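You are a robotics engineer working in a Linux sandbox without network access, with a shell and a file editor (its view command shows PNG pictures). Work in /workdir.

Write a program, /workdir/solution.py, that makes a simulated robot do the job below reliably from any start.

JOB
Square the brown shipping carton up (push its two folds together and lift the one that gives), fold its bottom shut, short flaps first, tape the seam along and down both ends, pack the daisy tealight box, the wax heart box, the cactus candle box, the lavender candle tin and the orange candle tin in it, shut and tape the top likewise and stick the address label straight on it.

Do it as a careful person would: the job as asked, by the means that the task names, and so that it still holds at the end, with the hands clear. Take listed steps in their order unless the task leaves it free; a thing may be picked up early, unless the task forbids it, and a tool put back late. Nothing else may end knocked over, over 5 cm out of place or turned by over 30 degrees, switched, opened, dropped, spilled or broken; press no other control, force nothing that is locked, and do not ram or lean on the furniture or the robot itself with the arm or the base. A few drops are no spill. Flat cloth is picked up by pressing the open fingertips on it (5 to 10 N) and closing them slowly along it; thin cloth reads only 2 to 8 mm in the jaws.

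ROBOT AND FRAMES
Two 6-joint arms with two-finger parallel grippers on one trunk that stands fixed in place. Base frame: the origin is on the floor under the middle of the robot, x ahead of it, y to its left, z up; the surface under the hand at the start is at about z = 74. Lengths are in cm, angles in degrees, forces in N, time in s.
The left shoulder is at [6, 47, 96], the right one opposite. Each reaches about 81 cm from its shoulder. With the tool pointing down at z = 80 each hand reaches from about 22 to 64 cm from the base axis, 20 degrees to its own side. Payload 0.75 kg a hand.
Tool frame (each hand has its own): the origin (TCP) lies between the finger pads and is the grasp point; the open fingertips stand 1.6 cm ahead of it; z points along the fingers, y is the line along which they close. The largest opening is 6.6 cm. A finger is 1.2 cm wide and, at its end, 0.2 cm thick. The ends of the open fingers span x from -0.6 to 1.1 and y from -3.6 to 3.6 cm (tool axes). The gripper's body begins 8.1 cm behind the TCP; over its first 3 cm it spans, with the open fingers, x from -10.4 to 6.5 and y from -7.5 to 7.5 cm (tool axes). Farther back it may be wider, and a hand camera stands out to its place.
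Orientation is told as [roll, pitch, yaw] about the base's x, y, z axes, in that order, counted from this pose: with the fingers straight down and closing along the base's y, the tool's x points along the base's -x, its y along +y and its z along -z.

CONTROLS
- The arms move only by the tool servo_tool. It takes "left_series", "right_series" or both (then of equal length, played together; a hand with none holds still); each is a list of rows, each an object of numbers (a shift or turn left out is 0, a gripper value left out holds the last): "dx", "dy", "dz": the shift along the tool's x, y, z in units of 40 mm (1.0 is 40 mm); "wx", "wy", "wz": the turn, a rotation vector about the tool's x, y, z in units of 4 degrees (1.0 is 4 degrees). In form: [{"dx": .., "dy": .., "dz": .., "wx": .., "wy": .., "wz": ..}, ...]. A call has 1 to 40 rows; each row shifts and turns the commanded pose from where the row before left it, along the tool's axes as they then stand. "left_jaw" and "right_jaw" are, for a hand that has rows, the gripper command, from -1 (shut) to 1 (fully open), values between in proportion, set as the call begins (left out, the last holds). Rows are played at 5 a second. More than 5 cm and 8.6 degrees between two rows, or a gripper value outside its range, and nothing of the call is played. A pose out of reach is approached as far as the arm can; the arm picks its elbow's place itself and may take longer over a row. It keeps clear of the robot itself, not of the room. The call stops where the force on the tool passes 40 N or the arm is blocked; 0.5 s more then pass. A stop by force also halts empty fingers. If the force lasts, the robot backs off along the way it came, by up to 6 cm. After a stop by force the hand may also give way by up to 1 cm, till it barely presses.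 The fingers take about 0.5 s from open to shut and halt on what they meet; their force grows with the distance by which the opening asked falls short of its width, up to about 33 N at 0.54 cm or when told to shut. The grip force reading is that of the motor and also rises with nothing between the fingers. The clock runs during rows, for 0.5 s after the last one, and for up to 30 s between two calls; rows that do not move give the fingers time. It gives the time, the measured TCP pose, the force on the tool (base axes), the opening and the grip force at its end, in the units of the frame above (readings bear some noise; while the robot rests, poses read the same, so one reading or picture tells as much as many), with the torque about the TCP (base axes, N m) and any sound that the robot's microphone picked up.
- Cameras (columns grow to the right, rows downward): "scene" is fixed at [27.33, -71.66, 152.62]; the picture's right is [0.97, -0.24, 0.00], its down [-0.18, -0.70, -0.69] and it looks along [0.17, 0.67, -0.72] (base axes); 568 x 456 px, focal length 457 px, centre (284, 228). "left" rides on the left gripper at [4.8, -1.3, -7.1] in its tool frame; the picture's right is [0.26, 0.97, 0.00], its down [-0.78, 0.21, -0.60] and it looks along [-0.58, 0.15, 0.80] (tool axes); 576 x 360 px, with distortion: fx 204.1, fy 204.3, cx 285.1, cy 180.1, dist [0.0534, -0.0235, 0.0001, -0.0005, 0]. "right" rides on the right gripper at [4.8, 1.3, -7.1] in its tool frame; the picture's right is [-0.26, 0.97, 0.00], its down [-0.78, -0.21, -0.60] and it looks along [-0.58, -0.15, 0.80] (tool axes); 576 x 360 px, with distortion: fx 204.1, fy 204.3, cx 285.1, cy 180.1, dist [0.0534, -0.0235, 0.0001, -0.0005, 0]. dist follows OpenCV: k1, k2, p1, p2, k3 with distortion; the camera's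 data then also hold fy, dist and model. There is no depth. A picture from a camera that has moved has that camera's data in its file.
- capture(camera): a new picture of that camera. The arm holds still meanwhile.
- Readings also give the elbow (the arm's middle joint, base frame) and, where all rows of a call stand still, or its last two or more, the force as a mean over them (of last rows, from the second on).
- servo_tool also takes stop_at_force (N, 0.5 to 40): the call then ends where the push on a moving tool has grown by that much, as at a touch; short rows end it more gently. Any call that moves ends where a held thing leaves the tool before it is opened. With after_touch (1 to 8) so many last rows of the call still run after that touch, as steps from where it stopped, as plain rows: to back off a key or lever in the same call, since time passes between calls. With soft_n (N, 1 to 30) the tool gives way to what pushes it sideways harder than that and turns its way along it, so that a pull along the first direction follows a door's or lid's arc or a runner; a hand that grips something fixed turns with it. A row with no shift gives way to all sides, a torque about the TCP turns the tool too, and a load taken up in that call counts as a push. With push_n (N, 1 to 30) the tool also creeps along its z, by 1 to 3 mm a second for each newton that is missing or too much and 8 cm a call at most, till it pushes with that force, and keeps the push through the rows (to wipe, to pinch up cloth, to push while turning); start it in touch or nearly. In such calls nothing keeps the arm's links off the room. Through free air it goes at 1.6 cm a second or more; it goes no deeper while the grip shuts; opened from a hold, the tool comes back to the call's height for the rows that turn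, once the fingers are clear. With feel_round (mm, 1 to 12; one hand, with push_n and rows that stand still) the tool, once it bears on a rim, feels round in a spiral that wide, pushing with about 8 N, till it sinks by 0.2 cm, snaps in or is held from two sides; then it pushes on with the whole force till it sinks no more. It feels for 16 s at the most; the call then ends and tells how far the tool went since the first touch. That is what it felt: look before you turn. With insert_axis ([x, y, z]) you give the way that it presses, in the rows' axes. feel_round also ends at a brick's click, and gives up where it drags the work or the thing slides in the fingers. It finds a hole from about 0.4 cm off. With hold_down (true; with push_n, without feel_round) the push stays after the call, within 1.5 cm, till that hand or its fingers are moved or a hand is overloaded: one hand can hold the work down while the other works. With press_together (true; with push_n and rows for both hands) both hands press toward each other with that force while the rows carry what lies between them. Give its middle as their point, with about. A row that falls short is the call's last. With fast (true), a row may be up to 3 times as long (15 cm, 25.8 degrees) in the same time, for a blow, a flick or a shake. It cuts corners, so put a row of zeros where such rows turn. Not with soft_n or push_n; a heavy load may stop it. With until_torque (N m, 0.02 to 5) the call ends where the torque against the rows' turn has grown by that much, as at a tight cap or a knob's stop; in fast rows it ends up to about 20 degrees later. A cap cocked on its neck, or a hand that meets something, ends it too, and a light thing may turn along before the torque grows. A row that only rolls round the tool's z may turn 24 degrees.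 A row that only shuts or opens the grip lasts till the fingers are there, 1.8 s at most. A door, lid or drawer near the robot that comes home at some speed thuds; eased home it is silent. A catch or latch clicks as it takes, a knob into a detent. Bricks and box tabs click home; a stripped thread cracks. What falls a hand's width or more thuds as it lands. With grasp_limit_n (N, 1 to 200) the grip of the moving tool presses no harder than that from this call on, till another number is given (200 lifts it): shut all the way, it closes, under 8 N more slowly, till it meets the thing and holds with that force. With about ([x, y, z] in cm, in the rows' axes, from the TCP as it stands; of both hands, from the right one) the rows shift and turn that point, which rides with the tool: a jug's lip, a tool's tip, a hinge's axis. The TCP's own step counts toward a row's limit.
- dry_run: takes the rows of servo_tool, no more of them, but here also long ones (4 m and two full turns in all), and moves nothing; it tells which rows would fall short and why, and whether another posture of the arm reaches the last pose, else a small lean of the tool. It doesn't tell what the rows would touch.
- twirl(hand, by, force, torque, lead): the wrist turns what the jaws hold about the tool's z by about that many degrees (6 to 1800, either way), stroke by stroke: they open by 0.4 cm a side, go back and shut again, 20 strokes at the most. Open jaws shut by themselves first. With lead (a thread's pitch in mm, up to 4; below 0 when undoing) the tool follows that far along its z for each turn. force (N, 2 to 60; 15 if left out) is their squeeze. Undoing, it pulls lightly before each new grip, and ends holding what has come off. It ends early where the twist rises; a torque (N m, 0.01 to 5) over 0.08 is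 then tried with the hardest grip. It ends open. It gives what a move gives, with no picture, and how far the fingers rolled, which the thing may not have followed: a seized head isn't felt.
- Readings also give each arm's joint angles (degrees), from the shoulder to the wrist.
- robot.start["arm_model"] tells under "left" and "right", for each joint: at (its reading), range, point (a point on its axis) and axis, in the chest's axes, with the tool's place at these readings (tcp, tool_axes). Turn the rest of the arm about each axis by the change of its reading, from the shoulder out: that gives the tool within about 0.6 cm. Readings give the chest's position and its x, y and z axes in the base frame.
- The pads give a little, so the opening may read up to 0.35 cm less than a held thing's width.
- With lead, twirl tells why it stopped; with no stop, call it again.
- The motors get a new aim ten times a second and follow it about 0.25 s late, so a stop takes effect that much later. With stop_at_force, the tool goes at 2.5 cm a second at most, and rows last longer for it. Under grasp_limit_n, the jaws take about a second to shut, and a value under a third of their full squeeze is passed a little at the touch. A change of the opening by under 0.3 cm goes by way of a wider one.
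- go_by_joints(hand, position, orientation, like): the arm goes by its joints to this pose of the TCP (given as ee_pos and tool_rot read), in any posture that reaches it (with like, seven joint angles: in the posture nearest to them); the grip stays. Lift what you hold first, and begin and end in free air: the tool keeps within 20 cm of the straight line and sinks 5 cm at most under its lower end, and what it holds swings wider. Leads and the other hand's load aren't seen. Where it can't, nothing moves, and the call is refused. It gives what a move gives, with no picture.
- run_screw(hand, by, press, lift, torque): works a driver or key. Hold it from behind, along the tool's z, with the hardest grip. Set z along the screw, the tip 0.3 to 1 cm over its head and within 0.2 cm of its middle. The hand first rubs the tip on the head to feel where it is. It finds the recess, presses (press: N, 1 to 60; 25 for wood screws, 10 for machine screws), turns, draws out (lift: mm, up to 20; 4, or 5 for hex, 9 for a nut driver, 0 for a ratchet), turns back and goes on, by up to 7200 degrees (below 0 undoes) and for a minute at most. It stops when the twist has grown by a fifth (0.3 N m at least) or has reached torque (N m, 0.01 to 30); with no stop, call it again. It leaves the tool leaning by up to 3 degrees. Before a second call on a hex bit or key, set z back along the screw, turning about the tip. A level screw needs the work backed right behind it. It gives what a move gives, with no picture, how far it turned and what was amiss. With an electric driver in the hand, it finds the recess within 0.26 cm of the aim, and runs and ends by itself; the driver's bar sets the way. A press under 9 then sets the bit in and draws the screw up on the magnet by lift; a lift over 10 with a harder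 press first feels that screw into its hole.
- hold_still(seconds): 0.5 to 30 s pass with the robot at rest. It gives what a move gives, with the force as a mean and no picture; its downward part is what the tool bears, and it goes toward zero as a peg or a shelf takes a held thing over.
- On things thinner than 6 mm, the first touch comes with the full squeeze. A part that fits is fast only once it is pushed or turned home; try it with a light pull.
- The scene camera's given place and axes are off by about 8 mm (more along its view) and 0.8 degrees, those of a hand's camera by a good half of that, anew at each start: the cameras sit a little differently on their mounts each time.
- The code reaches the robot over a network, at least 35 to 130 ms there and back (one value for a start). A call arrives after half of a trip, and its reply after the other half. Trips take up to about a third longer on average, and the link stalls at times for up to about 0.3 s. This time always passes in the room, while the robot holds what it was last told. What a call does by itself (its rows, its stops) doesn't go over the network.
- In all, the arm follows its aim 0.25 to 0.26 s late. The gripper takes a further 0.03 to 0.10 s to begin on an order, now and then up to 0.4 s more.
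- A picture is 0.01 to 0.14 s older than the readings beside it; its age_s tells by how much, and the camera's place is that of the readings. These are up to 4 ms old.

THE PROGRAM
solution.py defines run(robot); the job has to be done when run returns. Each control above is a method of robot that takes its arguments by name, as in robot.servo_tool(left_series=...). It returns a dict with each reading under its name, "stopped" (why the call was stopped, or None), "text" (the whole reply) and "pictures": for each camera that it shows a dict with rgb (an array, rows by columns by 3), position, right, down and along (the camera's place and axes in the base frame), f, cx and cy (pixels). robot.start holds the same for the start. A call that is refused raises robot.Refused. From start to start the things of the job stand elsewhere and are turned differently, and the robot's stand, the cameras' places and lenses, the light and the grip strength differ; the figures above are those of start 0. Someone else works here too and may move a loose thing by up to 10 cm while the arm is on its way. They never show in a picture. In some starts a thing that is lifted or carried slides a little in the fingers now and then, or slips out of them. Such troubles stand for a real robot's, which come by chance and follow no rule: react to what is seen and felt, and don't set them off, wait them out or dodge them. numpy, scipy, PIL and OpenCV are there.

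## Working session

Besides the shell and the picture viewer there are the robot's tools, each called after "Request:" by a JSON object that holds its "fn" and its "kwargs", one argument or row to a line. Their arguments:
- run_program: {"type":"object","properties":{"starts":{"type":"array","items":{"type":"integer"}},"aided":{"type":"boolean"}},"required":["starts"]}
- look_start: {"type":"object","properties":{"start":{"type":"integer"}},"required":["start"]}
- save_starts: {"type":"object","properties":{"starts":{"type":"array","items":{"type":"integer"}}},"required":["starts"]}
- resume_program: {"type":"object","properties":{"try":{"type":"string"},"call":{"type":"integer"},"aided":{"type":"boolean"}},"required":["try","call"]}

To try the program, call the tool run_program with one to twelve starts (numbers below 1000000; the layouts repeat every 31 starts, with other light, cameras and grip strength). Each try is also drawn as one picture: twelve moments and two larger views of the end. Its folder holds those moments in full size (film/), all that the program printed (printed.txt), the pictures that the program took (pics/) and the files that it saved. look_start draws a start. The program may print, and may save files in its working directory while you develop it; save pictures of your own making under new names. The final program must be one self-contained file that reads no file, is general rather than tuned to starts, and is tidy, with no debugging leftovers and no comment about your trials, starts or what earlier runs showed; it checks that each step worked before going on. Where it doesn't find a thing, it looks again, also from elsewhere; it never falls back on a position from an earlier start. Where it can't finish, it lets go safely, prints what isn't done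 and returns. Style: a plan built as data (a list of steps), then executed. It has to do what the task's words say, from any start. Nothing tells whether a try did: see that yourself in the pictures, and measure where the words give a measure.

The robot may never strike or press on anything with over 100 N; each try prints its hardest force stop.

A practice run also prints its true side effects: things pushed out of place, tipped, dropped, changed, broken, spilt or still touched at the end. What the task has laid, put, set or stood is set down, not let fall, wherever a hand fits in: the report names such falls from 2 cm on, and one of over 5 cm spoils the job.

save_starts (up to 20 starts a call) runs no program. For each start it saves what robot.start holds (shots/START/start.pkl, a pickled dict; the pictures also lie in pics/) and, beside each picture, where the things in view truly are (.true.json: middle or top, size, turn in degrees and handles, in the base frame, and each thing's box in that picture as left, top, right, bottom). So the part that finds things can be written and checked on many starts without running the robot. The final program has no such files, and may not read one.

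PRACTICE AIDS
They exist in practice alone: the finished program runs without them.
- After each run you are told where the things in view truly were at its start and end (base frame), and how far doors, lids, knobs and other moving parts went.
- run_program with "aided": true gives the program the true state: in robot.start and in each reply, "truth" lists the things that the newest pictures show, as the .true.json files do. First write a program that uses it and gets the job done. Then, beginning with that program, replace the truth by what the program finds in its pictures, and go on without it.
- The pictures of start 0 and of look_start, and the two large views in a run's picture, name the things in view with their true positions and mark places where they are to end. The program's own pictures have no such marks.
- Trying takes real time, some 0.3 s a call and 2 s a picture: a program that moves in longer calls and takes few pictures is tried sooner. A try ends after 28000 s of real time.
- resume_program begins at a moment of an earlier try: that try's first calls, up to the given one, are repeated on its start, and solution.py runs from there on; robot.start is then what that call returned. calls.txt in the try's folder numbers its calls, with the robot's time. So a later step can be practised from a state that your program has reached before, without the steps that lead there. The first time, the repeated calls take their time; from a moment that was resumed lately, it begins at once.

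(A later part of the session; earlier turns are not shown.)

```bash
cd /workdir && cat src/c_motion.py dev/harness.py dev/b dev/x1.py dev/x2.py
```

```text
# ---------------------------------------------------------------------------------------------------------------------
# Moving
# ---------------------------------------------------------------------------------------------------------------------

ROWS_PER_SECOND, ROWS_PER_CALL = 5, 40
ATTITUDES = np.array([turn(Z, heading) @ turn(Y, lean) @ turn(Z, roll - heading) @ POINTING_DOWN
                      for lean in range(0, 91, 6)
                      for heading in np.linspace(0, 360, max(1, int(40 * sin(lean))), endpoint=False)
                      for roll in range(0, 360, 15)])


@dataclass
class Press:
    """A waypoint at which the tool is to exert a force and a moment."""
    pose: Pose
    force: np.ndarray = field(default_factory=lambda: np.zeros(3))
    moment: np.ndarray = field(default_factory=lambda: np.zeros(3))


def gap_to(obstacles, centres, radii):
    """The least gap between balls and the table or any obstacle, for each set of centres."""
    gap = centres[..., 2] - TABLE
    for block in obstacles:
        gap = np.minimum(gap, block.distance(centres))
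    return (gap - radii).min(-1)


def ease_of(arm, p, R, obstacles, opening):
    """For a stack of tool poses at work: joint angles, and the lesser of comfort and the room behind the fingertips."""
    q, stretch = arm.solve(p, R)
    balls = arm.hand_balls(opening)
    balls[:, 3] -= np.clip(1.5 + 0.2 * balls[:, 2], 0, 2) + (balls[:, 2] > 0)
    return q, np.minimum(arm.comfort(q, stretch), gap_to(obstacles, *arm.hull(q, balls)))


def best_attitude(arm, stages, opening, options=ATTITUDES, cost=None):
    """The tool axes that suit all stages of a stroke best, and their ease. A stage is (fingertip, obstacles)."""
    ease, first = np.full(len(options), 1.5), None
    for point, obstacles in stages:
        q, here = ease_of(arm, point - FINGERTIP * options[..., 2], options, obstacles, opening)
        first = q if first is None else first
        ease = np.minimum(ease, here) - 10 * (np.abs(q - first).max(1) > 150)
        keep = ease >= ease.max() - 4
        options, ease, first = options[keep], ease[keep], first[keep]
    best = np.argmax(ease - (cost(options) if cost else 0) - np.abs(first[:, [3, 5]]).sum(1) / 1000)
    return options[best], ease[best]


class Body:
    """Both arms and the link to the robot."""

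    def __init__(self, robot):
        self.robot = robot
        self.reading = robot.start
        self.heard = ""
        self.left, self.right = self.arms = Arm("left"), Arm("right")
        for arm in self.arms:
            arm.q = self.joints(arm)
            droop = arm.q[[1, 2, 4]].sum() - 180
            arm.command = Pose(arm.pose_at(arm.q - droop * vec(0, 0.78, 0.22, 0, 0, 0)).p, POINTING_DOWN)

    def other(self, arm):
        return self.left if arm is self.right else self.right

    def joints(self, arm):
        return np.delete(self.reading[f"{arm.name}_joint angles"], 2) + arm.zero_error

    def tool(self, arm):
        """Where the tool truly is."""
        return arm.pose_at(self.joints(arm))

    def width(self, arm):
        return self.reading[f"{arm.name}_grip_width"]

    def play(self, tracks, jaws=None, **options):
        """Send each arm along its track, a list of (joint angles, give) with one entry a row."""
        commands = {}
        for arm, track in tracks.items():
            commands[arm] = [arm.command]
            for q, give in track:
                arm.rubbing = np.clip(arm.rubbing + (q - arm.q) / 0.25, -1, 1)
                arm.q, arm.give = q, give
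                commands[arm].append(arm.command_for(q + give))
            arm.command = commands[arm][-1]
        steps = {arm: [a.inverse() @ b for a, b in zip(poses, poses[1:])] for arm, poses in commands.items()}
        rows = {arm: [] for arm in tracks}
        for together in zip(*steps.values()):
            parts = 1 + int(max(max(np.linalg.norm(s.p) / 4.9, angle_between(s.R, np.eye(3)) / 8.4) for s in together))
            for arm, step in zip(steps, together):
                poses = [Pose().toward(step, part / parts) for part in range(parts + 1)]
                for a, b in zip(poses, poses[1:]):
                    row = np.r_[a.local(b.p), to_rotvec(a.R.T @ b.R)] / 4
                    rows[arm].append(dict(zip(("dx", "dy", "dz", "wx", "wy", "wz"), row.tolist())))
        for arm, opening in (jaws or {}).items():
            arm.opening = opening
            options[f"{arm.name}_jaw"] = float(np.clip(2 * opening / WIDE - 1, -1, 1))
        self.heard = ""
        for begin in range(0, max(map(len, rows.values())), ROWS_PER_CALL):
            series = {f"{arm.name}_series": row[begin:begin + ROWS_PER_CALL] for arm, row in rows.items()}
            self.reading = self.robot.servo_tool(**series, **options)
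            text = self.reading["text"]
            self.heard += " ".join(line for line in text.split("\n") if line.startswith("heard"))
            if self.reading["stopped"] or "out of reach" in text:
                for arm in tracks:
                    arm.rubbing = np.zeros(6)
                    self.anchor(arm)
                raise Trouble(f"a move ended early: {self.reading['stopped'] or 'out of reach'}")

    def anchor(self, arm):
        """Take the arm, which must hang free, to be meant where it is. This cancels drift in the commanded pose."""
        arm.q, arm.give = self.joints(arm), np.zeros(6)
        arm.command = arm.command_for(arm.q)

    def stroke(self, paths, speed=5.0, turn_rate=30.0, dwell=0.0, **options):
        """Move tools in step along straight lines through waypoints, each a Pose or a Press, and dwell at the last."""
        tracks = {arm: [(arm.q, arm.give)] for arm in paths}
        for waypoints in zip(*paths.values()):
            goals = [goal if isinstance(goal, Press) else Press(goal) for goal in waypoints]
            starts = [arm.pose_at(tracks[arm][-1][0]) for arm in paths]
            seconds = max(max(np.linalg.norm(goal.pose.p - start.p) / speed,
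                              angle_between(goal.pose.R, start.R) / turn_rate) for goal, start in zip(goals, starts))
            ends = [arm.give_for(arm.joints_for(goal.pose, tracks[arm][-1][0]), goal.force, goal.moment)
                    for arm, goal in zip(paths, goals)]
            seconds = max(seconds, *(np.abs(end - tracks[arm][-1][1]).max() / 3 for arm, end in zip(paths, ends)))
            shares = np.linspace(0, 1, 2 + int(seconds * ROWS_PER_SECOND))[1:]
            for arm, start, goal, end in zip(paths, starts, goals, ends):
                give = tracks[arm][-1][1]
                for share in shares:
                    q = arm.joints_for(start.toward(goal.pose, share), tracks[arm][-1][0])
                    tracks[arm].append((q, give + share * (end - give)))
        rest = round(dwell * ROWS_PER_SECOND)
        self.play({arm: track[1:] + track[-1:] * rest for arm, track in tracks.items()}, **options)

    def move(self, arm, *waypoints, **options):
        self.stroke({arm: waypoints}, **options)

    def set_jaws(self, arm, opening, seconds=0.4, **options):
        self.play({arm: [(arm.q, arm.give)] * round(seconds * ROWS_PER_SECOND)}, {arm: opening}, **options)

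    def clearance(self, arm, q, obstacles, opening):
        """The least gap around the arm and its load, the other arm included, for a stack of joint angles."""
        other = self.other(arm)
        centres, radii = arm.hull(q, np.r_[arm.hand_balls(opening), arm.load])
        (theirs,), their_radii = other.hull(other.q[None], np.r_[other.hand_balls(other.opening), other.load])
        apart = (cdist(centres.reshape(-1, 3), theirs) - their_radii).min(1).reshape(centres.shape[:2])
        return np.minimum(gap_to(obstacles, centres, radii), (apart - radii).min(1))

    def route(self, arm, goal, obstacles, opening, room=2.5):
        """Joint angles to pass on the way to goal, found by jiggling two via points until the way is clear."""
        weights = vec(1, 1, 0.8, 0.35, 0.35, 0.25)
        at_start, at_goal = self.clearance(arm, np.array([arm.q, goal]), obstacles, opening)

        def judge(vias):
            nodes = np.array([arm.q, *vias, goal])
            marks = np.r_[0, np.cumsum(np.linalg.norm(np.diff(nodes, axis=0) * weights, axis=1))]
            along = np.linspace(0, marks[-1], int(marks[-1] / 2) + 3)
            q = np.array([np.interp(along, marks, joint) for joint in nodes.T]).T
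            needed = np.minimum(room, np.minimum(at_start + 0.15 * along, at_goal + 0.15 * along[::-1]) - 0.1)
            lack = np.maximum(needed - self.clearance(arm, q, obstacles, opening), 0)
            return marks[-1] + 40 * lack.max() + 3 * lack.sum(), (lack - 0.6 * np.maximum(needed, 0.8)).max(), lack.max()

        chance = np.random.default_rng(0)
        straight = np.array([arm.q + (goal - arm.q) * share for share in (0.25, 0.75)])
        for raised in (0, 15, 30, 45):
            best = straight - raised * vec(0, 1, 0.3, 0, 0, 0)
            verdict = judge(best)
            for attempt in range(400):
                if verdict[2] == 0 and (attempt == 0 or attempt > 100):
                    break
                jiggle = chance.normal(size=(chance.choice([1, 2]), 6)) * chance.choice([2, 5, 12]) / weights ** 0.7
                vias = np.clip(best + jiggle * (chance.random((2, 1)) < 0.75),
                               (-60, -45, 30, -160, 12, -165), (100, 66, 165, 160, 110, 165))
                if (rival := judge(vias)) < verdict:
                    best, verdict = vias, rival
            if verdict[1] <= 0:
                return [*best, goal]
        raise Trouble(f"no clear way for the {arm.name} arm")

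    def travel(self, arm, goal, obstacles, opening=None, speed=18.0):
        """Go through free air to a pose or to joint angles."""
        goal = arm.joints_for(goal) if isinstance(goal, Pose) else goal
        nodes = [arm.q, *self.route(arm, goal, obstacles, arm.opening if opening is None else opening)]
        fine = np.concatenate([np.linspace(a, b, 30) for a, b in zip(nodes, nodes[1:])])
        _, wrist, tool = arm.links(fine)
        seconds = np.max([np.linalg.norm(np.diff(wrist + HAND * tool[..., 2], axis=0), axis=1) / speed,
                          angle_between(tool[1:], tool[:-1]) / 38, np.abs(np.diff(fine, axis=0)).max(1) / 60], 0)
        rows = np.r_[0, np.cumsum(seconds)] * ROWS_PER_SECOND
        pace = np.r_[0.35, 0.7, np.ones(int(rows[-1])), 0.6, 0.25]
        times = np.cumsum(pace) / pace.sum() * rows[-1]
        track = np.array([np.interp(times, rows, joint) for joint in fine.T]).T
        self.play({arm: [(q, np.zeros(6)) for q in track]}, None if opening is None else {arm: opening})
        self.anchor(arm)


# ======================= development harness =======================
import pickle, json, os, sys, time, traceback
np.set_printoptions(precision=2, suppress=True, linewidth=200)
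def log(*a):
    with open('log.txt','a') as f: print(*a,file=f)
class Spy:
    def __init__(s,robot): s.r=robot; s.start=robot.start; s.n=0; s.T={}; s.note(robot.start); s.mock=(type(robot).__name__=='M')
    def __getstate__(s): return {k:v for k,v in s.__dict__.items() if k not in('r','start')}
    def note(s,r):
        for t in r.get('truth') or []: s.T[t['name'].replace('brown shipping ','').replace('carton ','')]=dict(t,n=s.n)
        extra=[l[:250] for l in r.get('text','').split('\n') if l and not l.startswith(('left_','right_','clock','chest','left joints','right joints','truth','stops so far','heard: rip'))]
        if extra and 'clock' in r: log('  TEXT',s.n,extra)
        return r
    def servo_tool(s,**k): s.n+=1; return s.note(s.r.servo_tool(**k))
    def hold_still(s,**k): s.n+=1; return s.note(s.r.hold_still(**k))
    def capture(s,camera):
        s.n+=1
        if s.mock: return {}
        r=s.note(s.r.capture(camera=camera)); cv2.imwrite(f'c{s.n:03d}_{camera[0]}.png',r['pictures'][camera]['rgb'][...,::-1]); return r
class Pk(pickle.Pickler):
    def persistent_id(s,o): return o.__name__ if isinstance(o,type) and globals().get(o.__name__) is o and o.__module__==Pose.__module__ else None
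class Un(pickle.Unpickler):
    def persistent_load(s,n): return globals()[n]
def mark(b,tag=''):
    b.reading={k:v for k,v in b.reading.items() if k not in('pictures','truth')}
    with open(f'st{b.robot.n:03d}.pkl','wb') as f: Pk(f).dump(b)
    log(f'== mark {b.robot.n} {tag} t={b.reading.get("clock")}')
def restore(robot,run,n):
    b=Un(open(f'/workdir/runs/{run}/st{n:03d}.pkl','rb')).load(); b.robot.r=robot; b.robot.mock=(type(robot).__name__=='M')
    if b.robot.mock: robot.b=b
    return b
def cap(b,*cs):
    for c in cs: b.robot.capture(camera=c)
def show(b,tag='',arms=None):
    o=f'#{b.robot.n} {tag}'
    for a in arms or b.arms:
        t=b.tool(a); o+=f" | {a.name[0]} tip={t(0,0,1.6).round(1)} e={(t.p-a.pose.p).round(1)} F={np.round(b.reading[a.name+'_force']).astype(int)} q={a.q.round().astype(int)}"
    log(o)
def tbox(b):
    t=b.robot.T['carton']; P=level(*t['centre'],t['yaw']+180); s=b.robot.T['inside']['top']
    if P.R[1,0]<0: P=level(*t['centre'],t['yaw'])
    return level(s[0],s[1],t['centre'][2],P.yaw) if b.robot.T['inside']['n']>=t['n'] else Pose(P(0,-8.675*(1 if t['centre'][2]>84 else -1),0),P.R)
def tstate(b,tag=''):
    T={k:t for k,t in b.robot.T.items() if t['n']==b.robot.n}; o=f'#{b.robot.n} {tag}'
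    if 'carton' in T: t=T['carton']; o+=f" box {tbox(b).p.round(1)} {t['yaw']} tilt {t['tilt']}"
    o+=''.join(f" {k[0]}W {T[k]['now']}" for k in('left wall','right wall') if k in T)
    log(o+''.join(f" {k[0]}{e[0].upper()} {T[f'{k} {e} flap']['now']:.0f}" for e in('bottom','top') for k in('left','right','front','back') if f'{k} {e} flap' in T))
def tclutter(b,skip=()):
    return [Block(level(*t['centre'],t['yaw']),vec(*t['size'])/2) for k,t in b.robot.T.items() if k.endswith(('box','tin','feeder','label')) and k not in skip]+[Block(Pose((0,0,70)),(20,70,13.3))]
def tgun(b,guess):
    if b.robot.mock: return guess
    t=b.robot.T['red tape gun']; c=vec(*t['centre']); h=vec(*t['handles'][0]); f=lambda x:from_rotvec(x)@guess.R
    x=least_squares(lambda x:np.r_[(f(x)@vec(9.33,0,1.78)-(c-h))/.05,(np.degrees(np.arccos(-f(x)[2,1]))-t['tilt'])/.4*(t['tilt']>5),x*.05,(x@guess.R[:,0])*.7],np.zeros(3)).x
    return Pose(h,f(x))
def run(robot):
    t0=time.time()
    try: main(robot)
    except Exception as e: log('ABORT',repr(e),[(f.name,f.line[:60]) for f in traceback.extract_tb(e.__traceback__)[1:5]])
    log('wall',round(time.time()-t0),'cpu',round(time.process_time()))
#!/bin/sh
cd /workdir; cat src/*.py dev/harness.py > solution.py; for f in "$@"; do cat dev/$f >> solution.py; done
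[ -n "$NOMOCK" ] || python3 dev/mock2.py
ROLLER=vec(23.55,0,-3.35)
GUN_BALLS=np.array([(x,0,0,1.7) for x in(-4.5,-2,.5,3,5.5)]+[(13.2+3*cos(a),0,2.55+3*sin(a),3.2) for a in range(0,360,45)]+[(x,y,z,1.4) for y in(-1.6,1.6) for x,z in((23.55,-3.35),(21.5,-1.8),(19,-1.5))])
def old(robot,run,n):
    cmd,T,aim,qd,fs,last=pickle.load(open(f'/workdir/runs/{run}/cmds.pkl','rb'))[n]
    spy=Spy(robot); spy.start=last; spy.n=n; spy.T=T; b=Body(spy)
    if spy.mock: robot.b=b
    for a,o,e in zip(b.arms,(vec(0,.11,-.33,-1.15,-1.79,2.92),vec(-.4,.2,-.55,2.58,-2.65,2.72)),(vec(-1.15,-.36,.17),vec(-1.1,-.56,.1))):
        a.zero_error,a.base_error,a.q,a.rubbing,a.command=o,e,qd[a.name],fs[a.name],Pose(*aim[a.name])
    return b
def gun_at(C,u,z,lean,v=0):
    x=-C.R[:,0]*sin(lean)-Z*cos(lean); y=np.cross(C.R[:,0],Z); G=np.c_[x,y,np.cross(x,y)]; return Pose(C(u,v,z)-G@ROLLER,G)
def rol(b,tag=''):
    C=tbox(b); t=b.tool(b.right); G=tgun(b,t@b.grip.inverse()); ih=G.inverse()@t; T=b.robot.T
    log(f"#{b.robot.n} {tag} rol {C.local(G(ROLLER)).round(2)} lean {np.degrees(np.arcsin(-G.R[:,0]@C.R[:,0])):.0f} ih {to_rotvec(b.grip.R@ih.R.T).round(1)} F={np.round(b.reading['right_force']@C.R).astype(int)} M={(b.reading['right_moment']@C.R).round(2)} e1={(b.right.q+b.right.give-b.joints(b.right))[0]:.1f} w={b.width(b.right)} box {C.p[:2].round(1)} {C.yaw:.0f} {T['carton']['tilt']}",[round(T[k+' bottom flap']['now']) for k in('front','back')],b.heard[6:])
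def main(robot):
    b=old(robot,'033_start11',65); R=b.right; b.anchor(R); cap(b,'scene')
    C=tbox(b); log(C.p,C.yaw); g=b.robot.T['red tape gun']; G=Pose(g['handles'][0],turn(Z,g['yaw'])@turn(X,-90))
    obs=tclutter(b)+[Block(C.shifted(-4.2*Z),(12.35,8.85,9.4))]
    b.grip=Pose((4.5,.7,0),axes_along(vec(sin(35),cos(35),0),-Z)); P=G@b.grip
    b.travel(R,P.shifted(6*Z),obs+[Block(level(*g['centre'],g['yaw']),vec(*g['size'])/2)],5); show(b)
    b.move(R,P); show(b,arms=[R]); b.set_jaws(R,0,.6); b.move(R,P.shifted(8*Z)); b.anchor(R); R.opening=2.2
    R.load=np.c_[b.grip.local(GUN_BALLS[:,:3]),GUN_BALLS[:,3]]
    b.travel(R,gun_at(C,-16,.2,-55)@b.grip,obs); show(b); cap(b,'scene'); rol(b)
    b.grip=tgun(b,b.tool(R)@b.grip.inverse()).inverse()@b.tool(R); log(b.grip.p,b.grip.R)
    b.move(R,gun_at(C,-14.5,.2,-55)@b.grip); b.anchor(R); rol(b); cap(b,'right','left','scene'); mark(b)
def tape_point(b,C,u,z,phi,lean,N,D,v=0):
    U=C.R[:,0]; n=-U*sin(phi)-Z*cos(phi); t=U*cos(phi)-Z*sin(phi)
    G=gun_at(C,u+1.1*sin(phi),z+1.1*cos(phi),lean,v); P=G@b.grip; F=N*n+D*t
    M=(np.cross(G(ROLLER)-P.p,F)+np.cross(G(11.5,0,1.5)-P.p,2.8*Z))/100
    return Press(Pose(P.p,turn(G.R[:,1],M@G.R[:,1]/KG)@P.R),F+2.8*Z,M)
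KG=.4; E,H=12.35,5.225
def relocate(b,C,u=4,v=-6.3,N=10):
    L=b.left; R=L.pose.R
    b.move(L,fingertip_at(C(7.5,0,H+2),R)); b.anchor(L); tstate(b,'left off'); b.set_jaws(L,SHUT); b.move(L,fingertip_at(C(u,v,H+1.5),R)); b.anchor(L); cap(b,'scene'); tstate(b)
    P=fingertip_at(C(u,v,H),R,.85); b.move(L,P,Press(P,-N*Z),speed=2); show(b,arms=[L])
def main(robot):
    b=restore(robot,'035_start11',76); R=b.right; C=tbox(b)
    def go(*a,**k): b.move(R,tape_point(b,C,*a),speed=3,turn_rate=15,**k); rol(b,a)
    go(-E,.2,-90,-55,0,0); go(-E,.2,-90,-55,3,0)
    for z in(1.5,3,H): go(-E,z,-90,-55,3,2)
    for phi in(-67,-45,-22,0): go(-E,H,phi,max(-55,phi-10),4,2)
    for u in(-9,-6,-2): go(u,H,0,-10,5,2)
    relocate(b,C); mark(b)
    for u in(3,8,E): go(u,H,0,-10,5,2)
    mark(b)
    for phi in(22,45,67,90): go(E,H,phi,min(57,phi-10),4,2)
    for z in(3.5,2,.2): go(E,z,90,57,3,2)
    log(b.clearance(R,R.q[None],[],2.2)); cap(b,'scene'); mark(b)
    for l in(48,42,36,30): go(E,.2,90,l,3,1)
    go(E+3,2,90,30,0,0); cap(b,'scene'); mark(b)
```

```bash
cd /workdir && cat dev/steps.py dev/e7.py dev/e13.py; cat dev/mock2.py dev/lg dev/last
```

```text
def square(b,amax=130):
    t=b.T['carton']; u=-V(cosd(t['yaw']),sind(t['yaw']),0); v=np.cross(u,UP); c=V(*t['centre'][:2],74)
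    A=c+12*u; B=c-12*u; C=c-29*u; F=np.c_[u,v,UP]
    R1=choose('left',[(A+.2*UP,clutter(b)+[(c+8.5*UP-u,F,V(12,13.6,8.5))]),(A+1.5*u,clutter(b)),(A+15*UP-6*u,[])],cost=lambda R,q:abs(q[:,5])/300)
    RR=frame(-UP,-v); off=(-.3,3.4,1.6)
    L=lambda p:tip(p,R1); Rr=lambda p:tip(p,RR,(-.6,0,1.6))
    b.go(left=L(A+1.5*u+10*UP),right=Rr(C-.7*u+10*UP),left_jaw=-.9,right_jaw=1)
    b.move(L(A+1.5*u+.2*UP),Rr(C-.7*u+.1*UP),v=1.5); b.show(); b.cap('scene')
    def at(a,sq=.7):
        f=max(0,a-90)
        pa=B+24*(u*cosd(f)+UP*sind(f))+UP*.2; pc=B+17*(-u*cosd(a-f)+UP*sind(a-f))+UP*(-.5); d=unit(pc-pa)
        return L(pa+d*sq*V(1,1,min(1,f/10))),Rr(pc-d*sq)
    b.move(*at(2),v=.5); both(b,at,np.linspace(2,amax,36)); b.show(); b.carton()
    both(b,at,np.linspace(amax,88,12)); b.show(); b.cap('scene'); b.carton()
    R2=frame(u,UP); p=b.cmd['right'][0]+RR@V(*off)
    both(b,lambda f:(None,tip(p,blend((p,RR),(p,R2),f)[1],off)),np.linspace(0,1,20)); b.show(); b.carton()
    lt=A-3.4*v+11.5*UP
    RL=choose('left',[(lt,clutter(b)+[(c+15*UP,F,V(12,16,20))]),(A+21*UP,[]),(A+17*UP+3*v,[]),(A+17*UP+3*v+6*u,[])],cost=lambda R,q:angle_to(R,R1)/200+R[:,:,2]@u)
    b.path(left=[L(A+.5*u+UP),tip(lt+u*.7,RL)],v=2); b.show(); b.carton()
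    lt=lt-u*1.2; r=(b.cmd['right'][0]+u*.5,R2); m=c+8.7*UP
    def turned(th,dz):
        Q=rot(u,th); return tip(m+dz*UP+Q@(lt-m),RL),(m+dz*UP+Q@(r[0]-m),Q@r[1])
    b.move(*turned(0,0),v=.5); b.show(); b.carton()
    b.move(*turned(0,9),v=1.5); both(b,lambda a:turned(a,9),np.linspace(0,90,16)[1:]); b.cap('scene'); b.carton()
    b.move(*turned(90,5),v=1); b.show(); b.carton()
    b.shift(u*4,-u*4,v=.6); b.cap('scene'); b.carton()
def main(b):
    square(b)
    c,u,v=box(b)
    RL=frame(-UP-.6*u,-v); RR=frame(-UP+.6*u,v)
    def short(a,r=5,gap=.2):
        d=lambda s:c+UP*4.7+s*u*12.15+r*(UP*cosd(a)-s*u*sind(a))+gap*(s*u*cosd(a)+UP*sind(a))
        return tip(d(1),RL,(.8,0,1.6)),tip(d(-1),RR,(.8,0,1.6))
    l,r=short(0,7,4); log(ik('left',*l),ik('right',*r))
    b.shift(UP*6+u*3,UP*8-u*3); b.go(l,r,left_jaw=1,right_jaw=1); b.move(*short(0,7,1.),v=1); b.show(); b.cap('scene'); b.carton()
    b.move(*short(0,7,.2),v=.3); b.show(); b.carton()
    for a in range(0,90,15):
        both(b,lambda x:short(x,7-x/90),np.linspace(a,a+15,5)[1:]); b.carton(a+15)
    b.show(); b.cap('scene')
    for a in (60,30,0): both(b,lambda x:short(x,6.5,.5),np.linspace(a+30,a,5)[1:]); b.carton('rel')
    b.cap('scene')
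RESUME=dict(start=11,n0=38,cmds='021_start11')
BIAS=V(0,-.85,.15,0,-.15,0); FRIC=V(.15,1.15,.38,.2,.3,.25)
def axes(psi): u=V(-sind(psi),cosd(psi),0); return u,np.cross(u,UP)
def walls(c,u,v): F=np.c_[u,v,UP]; return [(c-UP*3.7,F,V(12.3,8.8,9.9))]+[(c+s*v*8.65,F,V(12,.2,13.6)) for s in(-1,1)]
def main(b):
    c,u,v=box(b); psi0=np.degrees(np.arctan2(-u[0],u[1])); log(c,psi0); obs=walls(c,u,v)
    def hold(c,psi,g):
        u,v=axes(psi)
        return tip(c+u*(12.35+g),frame(-UP-.84*u,v),(-.1,0,1.6)),tip(c-u*(12.35+g),frame(-UP+1.1*u+.6*v,v-.5*u),(-.1,0,1.6))
    l,r=hold(c,psi0,2)
    travel(b,'left',l,obs,6.6); travel(b,'right',r,obs,.3); b.move(*hold(c,psi0,-.7),v=.4); b.show(); b.carton()
    c1=V(41.5,-15,c[2]); b.move(*hold(c+UP*1.5,psi0,-.7),v=.5)
    both(b,lambda f:hold(c+(c1-c)*f+UP*1.5,psi0+(40-psi0)*f,-.7),np.linspace(0,1,20)); b.show(); b.carton()
    b.move(*hold(c1,40,-.7),v=.4); b.show(); b.carton(); b.move(*hold(c1,40,2.5),v=.4); b.cap('scene'); b.carton()
    c,u,v=box(b)
    if hasattr(b,'mock'): c=c1; u,v=axes(40)
    log(c,u); obs=walls(c,u,v)
    hd=unit(-u-.8*v); RL=frame(-UP+hd*1.0,np.cross(UP,hd)); RR=frame(-UP+.55*v+.3*u,u)
    def long(a,r=7.3,gap=.2):
        d=lambda s:c+UP*5.05+s*v*8.65+r*(UP*cosd(a)-s*v*sind(a))+gap*(s*v*cosd(a)+UP*sind(a))+u*4
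        return tip(d(1),RL,(0.3,0,1.6)),tip(d(-1),RR,(0.3,0,1.6))
    RR=frame(-UP+.55*v,u)
    l,r=long(0,7.3,2.5)
    travel(b,'left',l,obs,.3); travel(b,'right',r,obs,6.6); b.move(*long(0,7.3,1),v=1); b.cap('scene'); b.show(); b.carton()
    for a in range(0,40,8):
        both(b,long,np.r_[np.linspace(a,a+8,4),[a+8]*5*(a>8)]); b.carton(a+8); b.show()
    for a in range(40,90,25):
        both(b,lambda x:long(x,7.3-(x-40)/50),np.linspace(a,a+25,8)); b.carton(a+25); log(armgap(b))
    b.shift(right=-UP*.4); b.show(); b.cap('scene')
    b.move(left=tip(c+UP*6+u*7+v*2.5,RL,(.6,0,1.6)),v=.7); b.carton(); log(armgap(b))
    b.move(left=tip(c+UP*6+u*7.5,RL,(.6,0,1.6)),v=.7,left_jaw=1); b.carton(); log(armgap(b))
    b.move(left=tip(c+UP*4.3+u*7.5,RL,(.6,0,1.6)),v=.4); b.show(); b.carton()
    b.shift(right=UP*6-v*10); b.cap('scene'); b.cap('left'); b.show(); b.carton()
import sys,os,numpy as np
os.makedirs('/workdir/tmp/mock',exist_ok=True); os.chdir('/workdir/tmp/mock'); os.system('rm -f *')
sys.path.insert(0,'/workdir'); sys.dont_write_bytecode=True
import solution as S
class M:
    is_mock=1; start={}
    def servo_tool(s,**k):
        r=dict(s.b.reading,text='heard: rip',stopped=None); r['clock']=round(r['clock']+.7+max([len(v) for v in k.values() if isinstance(v,list)]+[0])/5,1)
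        for a in s.b.arms: r[a.name+'_joint angles']=np.insert(a.q-a.zero_error,2,0)
        return r
    hold_still=servo_tool
S.run(M()); os.system('cut -c1-200 log.txt | tail -%s'%os.environ.get('N',8))
#!/bin/sh
cd /workdir; cat ${1:-$(dev/last)}/log.txt | sed 's/  */ /g; s/\[ /[/g; s/ \]/]/g' | cut -c1-230
#!/bin/bash
ls -d /workdir/runs/*/ | sort | tail -${1:-1} | head -1
```

```bash
cd /workdir && cat runs/036_start11/log.txt | cut -c1-220; ls runs/036_start11 runs/036_start11/film
```

```text
#77 (-12.35, 0.2, -90, -55, 0, 0) rol [-13.44   0.36   0.68] lean -55 ih [-0.4  0.  -0.8] F=[-21 -16  -5] M=[-0.03  0.21  0.2 ] e1=-0.1 w=2.16 box [ 41.6 -15.4] 132 90 [90, 90] 
#78 (-12.35, 0.2, -90, -55, 3, 0) rol [-13.31   0.24   0.7 ] lean -55 ih [ 0.1 -0.2 -0.5] F=[-4  1 -4] M=[-0.06  0.83 -0.39] e1=0.7 w=2.17 box [ 41.6 -15.4] 132 90 [90, 90]  rip
#79 (-12.35, 1.5, -90, -55, 3, 2) rol [-13.38   0.37   1.76] lean -56 ih [-0.1 -1.5 -0.3] F=[ -2   1 -10] M=[-0.06  1.02 -0.25] e1=0.7 w=2.2 box [ 41.4 -15.1] 132 90 [90, 90]  rip
#80 (-12.35, 3, -90, -55, 3, 2) rol [-13.46   0.37   4.  ] lean -55 ih [-0.  -2.1 -0.2] F=[ -6  -3 -10] M=[-0.05  0.78 -0.24] e1=0.7 w=2.2 box [ 41.4 -15.1] 132 90 [90, 90] 
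#81 (-12.35, 5.225, -90, -55, 3, 2) rol [-12.11   0.24   6.93] lean -56 ih [ 1.  -1.8  0.1] F=[-20 -16  -4] M=[0.09 0.19 0.19] e1=0.1 w=2.2 box [ 41.7 -15.4] 132 90 [90, 90]  rip
#82 (-12.35, 5.225, -67, -55, 4, 2) rol [-11.96   0.4    6.89] lean -55 ih [-0.1 -2.2 -0.1] F=[-20 -17  -2] M=[-0.01  0.02  0.16] e1=0.1 w=2.2 box [ 41.7 -15.4] 132 90 [90, 90] 
#83 (-12.35, 5.225, -45, -55, 4, 2) rol [-11.89   0.19   6.59] lean -55 ih [ 0.9 -1.3 -0.1] F=[-20 -17  -3] M=[-0.03 -0.12  0.2 ] e1=0.1 w=2.2 box [ 41.7 -15.4] 132 90 [90, 90] 
#84 (-12.35, 5.225, -22, -32, 4, 2) rol [-11.65   0.36   6.49] lean -33 ih [ 0.4 -0.7 -0.1] F=[-13 -14   0] M=[ 0.05 -0.17  0.19] e1=0.2 w=2.17 box [ 41.7 -15.4] 132 90 [90, 90] 
#85 (-12.35, 5.225, 0, -10, 4, 2) rol [-11.21   0.59   6.45] lean -11 ih [-0.  -0.3 -0.6] F=[ -9 -12   3] M=[ 0.14 -0.33  0.13] e1=0.1 w=2.17 box [ 41.7 -15.4] 132 90 [90, 90] 
#86 (-9, 5.225, 0, -10, 5, 2) rol [-8.02  0.56  6.45] lean -11 ih [-0.   0.  -0.4] F=[ -7 -13   4] M=[ 0.17 -0.32  0.14] e1=0.3 w=2.17 box [ 41.7 -15.4] 132 90 [90, 90] 
#87 (-6, 5.225, 0, -10, 5, 2) rol [-4.98  0.65  6.45] lean -11 ih [-0.  -0.  -0.3] F=[ -6 -12   4] M=[ 0.16 -0.28  0.15] e1=0.3 w=2.17 box [ 41.7 -15.4] 132 90 [90, 90] 
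  TEXT 88 ['heard: snap']
#88 (-2, 5.225, 0, -10, 5, 2) rol [-1.25  0.58  6.49] lean -11 ih [ 0.  -0.2 -0.6] F=[ -5 -13   4] M=[ 0.19 -0.29  0.12] e1=0.3 w=2.17 box [ 41.7 -15.4] 132 90 [90, 90]  snap
#89 left off box [ 41.7 -15.3  87.6] -48.0 tilt 90 lW 90.1 lB 90 fB 90 bB 90 lT -0 bT 1
#92  box [ 41.7 -15.3  87.6] -48.0 tilt 90 lW 90.1 lB 90 fB 90 bB 90 lT -0 bT 1
#93  | l tip=[43.7 -8.9 93.7] e=[ 0.1 -0.1  0.2] F=[-12  14  16] q=[ 47  45  53  36  50 -56]
== mark 93  t=191.4
#94 (3, 5.225, 0, -10, 5, 2) rol [3.94 0.82 6.55] lean -11 ih [ 0.   0.1 -0.4] F=[ -4 -13   4] M=[ 0.25 -0.25  0.08] e1=0.4 w=2.17 box [ 41.7 -15.4] 132 90 [90, 90] 
  TEXT 95 ['heard: snap, rip']
#95 (8, 5.225, 0, -10, 5, 2) rol [8.88 0.67 6.49] lean -11 ih [-0.  -0.3 -0.1] F=[-3 -9  2] M=[ 0.26 -0.28  0.04] e1=0.2 w=2.17 box [ 41.7 -15.4] 132 90 [90, 90]  snap, rip
#96 (12.35, 5.225, 0, -10, 5, 2) rol [13.08  0.89  6.44] lean -10 ih [ 0.  -0.  -0.4] F=[-1  0 -3] M=[0.25 0.01 0.06] e1=-0.0 w=2.17 box [ 41.7 -15.4] 132 90 [90, 90]  rip
== mark 96  t=198.5
#97 (12.35, 5.225, 22, 12, 4, 2) rol [13.42  0.89  5.87] lean 12 ih [-0.1 -0.2 -0.5] F=[ -5  11 -11] M=[-0.19 -0.29  0.12] e1=-0.1 w=2.17 box [ 41.7 -15.4] 132 90 [90, 90] 
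#98 (12.35, 5.225, 45, 35, 4, 2) rol [13.14  0.5   5.71] lean 35 ih [ 0.2  0.  -0.1] F=[-10  12 -10] M=[-0.09 -0.43  0.17] e1=-0.4 w=2.16 box [ 41.7 -15.4] 132 90 [90, 90] 
#99 (12.35, 5.225, 67, 57, 4, 2) rol [12.81  0.51  5.68] lean 57 ih [ 0.2 -0.3 -1.2] F=[-13  11  -6] M=[-0.03 -0.45  0.24] e1=-0.4 w=2.16 box [ 41.7 -15.4] 132 90 [90, 90] 
#100 (12.35, 5.225, 90, 57, 4, 2) rol [12.63  0.58  5.84] lean 59 ih [-0.  -0.4 -1.1] F=[-8  7 -3] M=[-0.05 -0.61  0.26] e1=-0.8 w=2.17 box [ 41.7 -15.4] 132 90 [90, 90] 
#101 (12.35, 3.5, 90, 57, 3, 2) rol [12.92  0.31  5.61] lean 61 ih [ 0.4 -1.1 -1.7] F=[12 -4 10] M=[ 0.04  0.69 -0.24] e1=-1.3 w=2.21 box [ 41.8 -15.4] 132 90 [90, 90] 
#102 (12.35, 2, 90, 57, 3, 2) rol [12.92  0.4   5.61] lean 65 ih [ 0.2 -5.2 -2.6] F=[17 -5 13] M=[ 0.17  0.77 -0.2 ] e1=-2.0 w=2.26 box [ 41.8 -15.4] 132 90 [90, 90] 
#103 (12.35, 0.2, 90, 57, 3, 2) rol [12.69  0.4   5.78] lean 68 ih [ 0.  -7.4 -3.3] F=[19 -5 19] M=[ 0.19  1.43 -0.29] e1=-2.5 w=2.32 box [ 41.8 -15.4] 132 90 [90, 90] 
[4.27]
== mark 104  t=213.5
#105 (12.35, 0.2, 90, 48, 3, 1) rol [12.82  0.54  5.76] lean 56 ih [-1.2 -6.5 -4.1] F=[21 -8 13] M=[-0.03  0.51 -0.18] e1=-2.4 w=2.3 box [ 41.8 -15.5] 132 90 [90, 90] 
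#106 (12.35, 0.2, 90, 42, 3, 1) rol [12.92  0.49  5.65] lean 48 ih [-1.1 -4.5 -4.5] F=[20 -8 16] M=[-0.07  0.47 -0.14] e1=-2.2 w=2.27 box [ 41.8 -15.5] 132 90 [90, 90] 
#107 (12.35, 0.2, 90, 36, 3, 1) rol [13.85  1.21  3.77] lean 36 ih [-0.5  0.5 -5.4] F=[ 4 -2 -2] M=[-0.22 -0.58  0.06] e1=-1.3 w=2.17 box [ 41.8 -15.5] 132 90 [90, 90] 
  TEXT 108 ['heard: snap']
#108 (12.35, 0.2, 90, 30, 3, 1) rol [13.85  1.61  2.63] lean 30 ih [ 0.9  1.1 -5.9] F=[12 -6  6] M=[-0.05 -0.19 -0.16] e1=-1.2 w=2.19 box [ 41.9 -15.4] 132 90 [90, 90]  snap
#109 (15.35, 2, 90, 30, 0, 0) rol [17.21  1.97  2.97] lean 29 ih [ 0.3  0.6 -5.9] F=[-9 12 -8] M=[-0.26 -0.22  0.14] e1=-0.3 w=2.18 box [ 41.9 -15.4] 132 90 [90, 90] 
== mark 110  t=221.4
wall 67 cpu 3
runs/036_start11:
c092_s.png
c104_s.png
c110_s.png
calls.txt
film
film.png
log.txt
pics
printed.txt
solution.py
st093.pkl
st096.pkl
st104.pkl
st110.pkl

runs/036_start11/film:
00_142s.png
01_150s.png
02_162s.png
03_164s.png
04_175s.png
05_185s.png
06_189s.png
07_202s.png
08_214s.png
09_214s.png
10_222s.png
11_222s.png
```

View /workdir/start0/pics/000_scene.png

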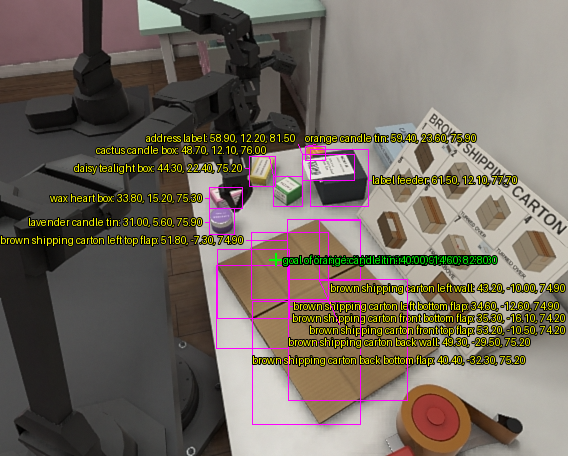

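```bash
cd /workdir && python3 dev/mont.py 2 2 runs/036_start11/c092_s.png runs/036_start11/c104_s.png; cat dev/mont.py; cat runs/036_start11/printed.txt | cut -c1-300 | head -60
```

```text
(2272, 912)
#!/usr/bin/env python3
"""mont.py cols scale file[:x0,y0,x1,y1] ... -> tmp/a.png"""
import sys
from PIL import Image, ImageDraw
import os; os.path.exists("/workdir/tmp/a.png") and os.remove("/workdir/tmp/a.png")
cols=int(sys.argv[1]); sc=float(sys.argv[2]); ims=[]
for f in sys.argv[3:]:
    n,*c=f.split(':'); im=Image.open(n).convert('RGB')
    if c: im=im.crop(tuple(map(int,c[0].split(','))))
    im=im.resize((int(im.width*sc),int(im.height*sc)),Image.LANCZOS)
    ImageDraw.Draw(im).text((2,2),'/'.join(n.split('/')[-3:]).replace('pics/',''),fill=(255,255,0)); ims.append(im)
w=max(i.width for i in ims); h=max(i.height for i in ims)
o=Image.new('RGB',(w*cols,h*((len(ims)+cols-1)//cols)))
for k,i in enumerate(ims): o.paste(i,((k%cols)*w,(k//cols)*h))
o.save('/workdir/tmp/a.png'); print(o.size)
```

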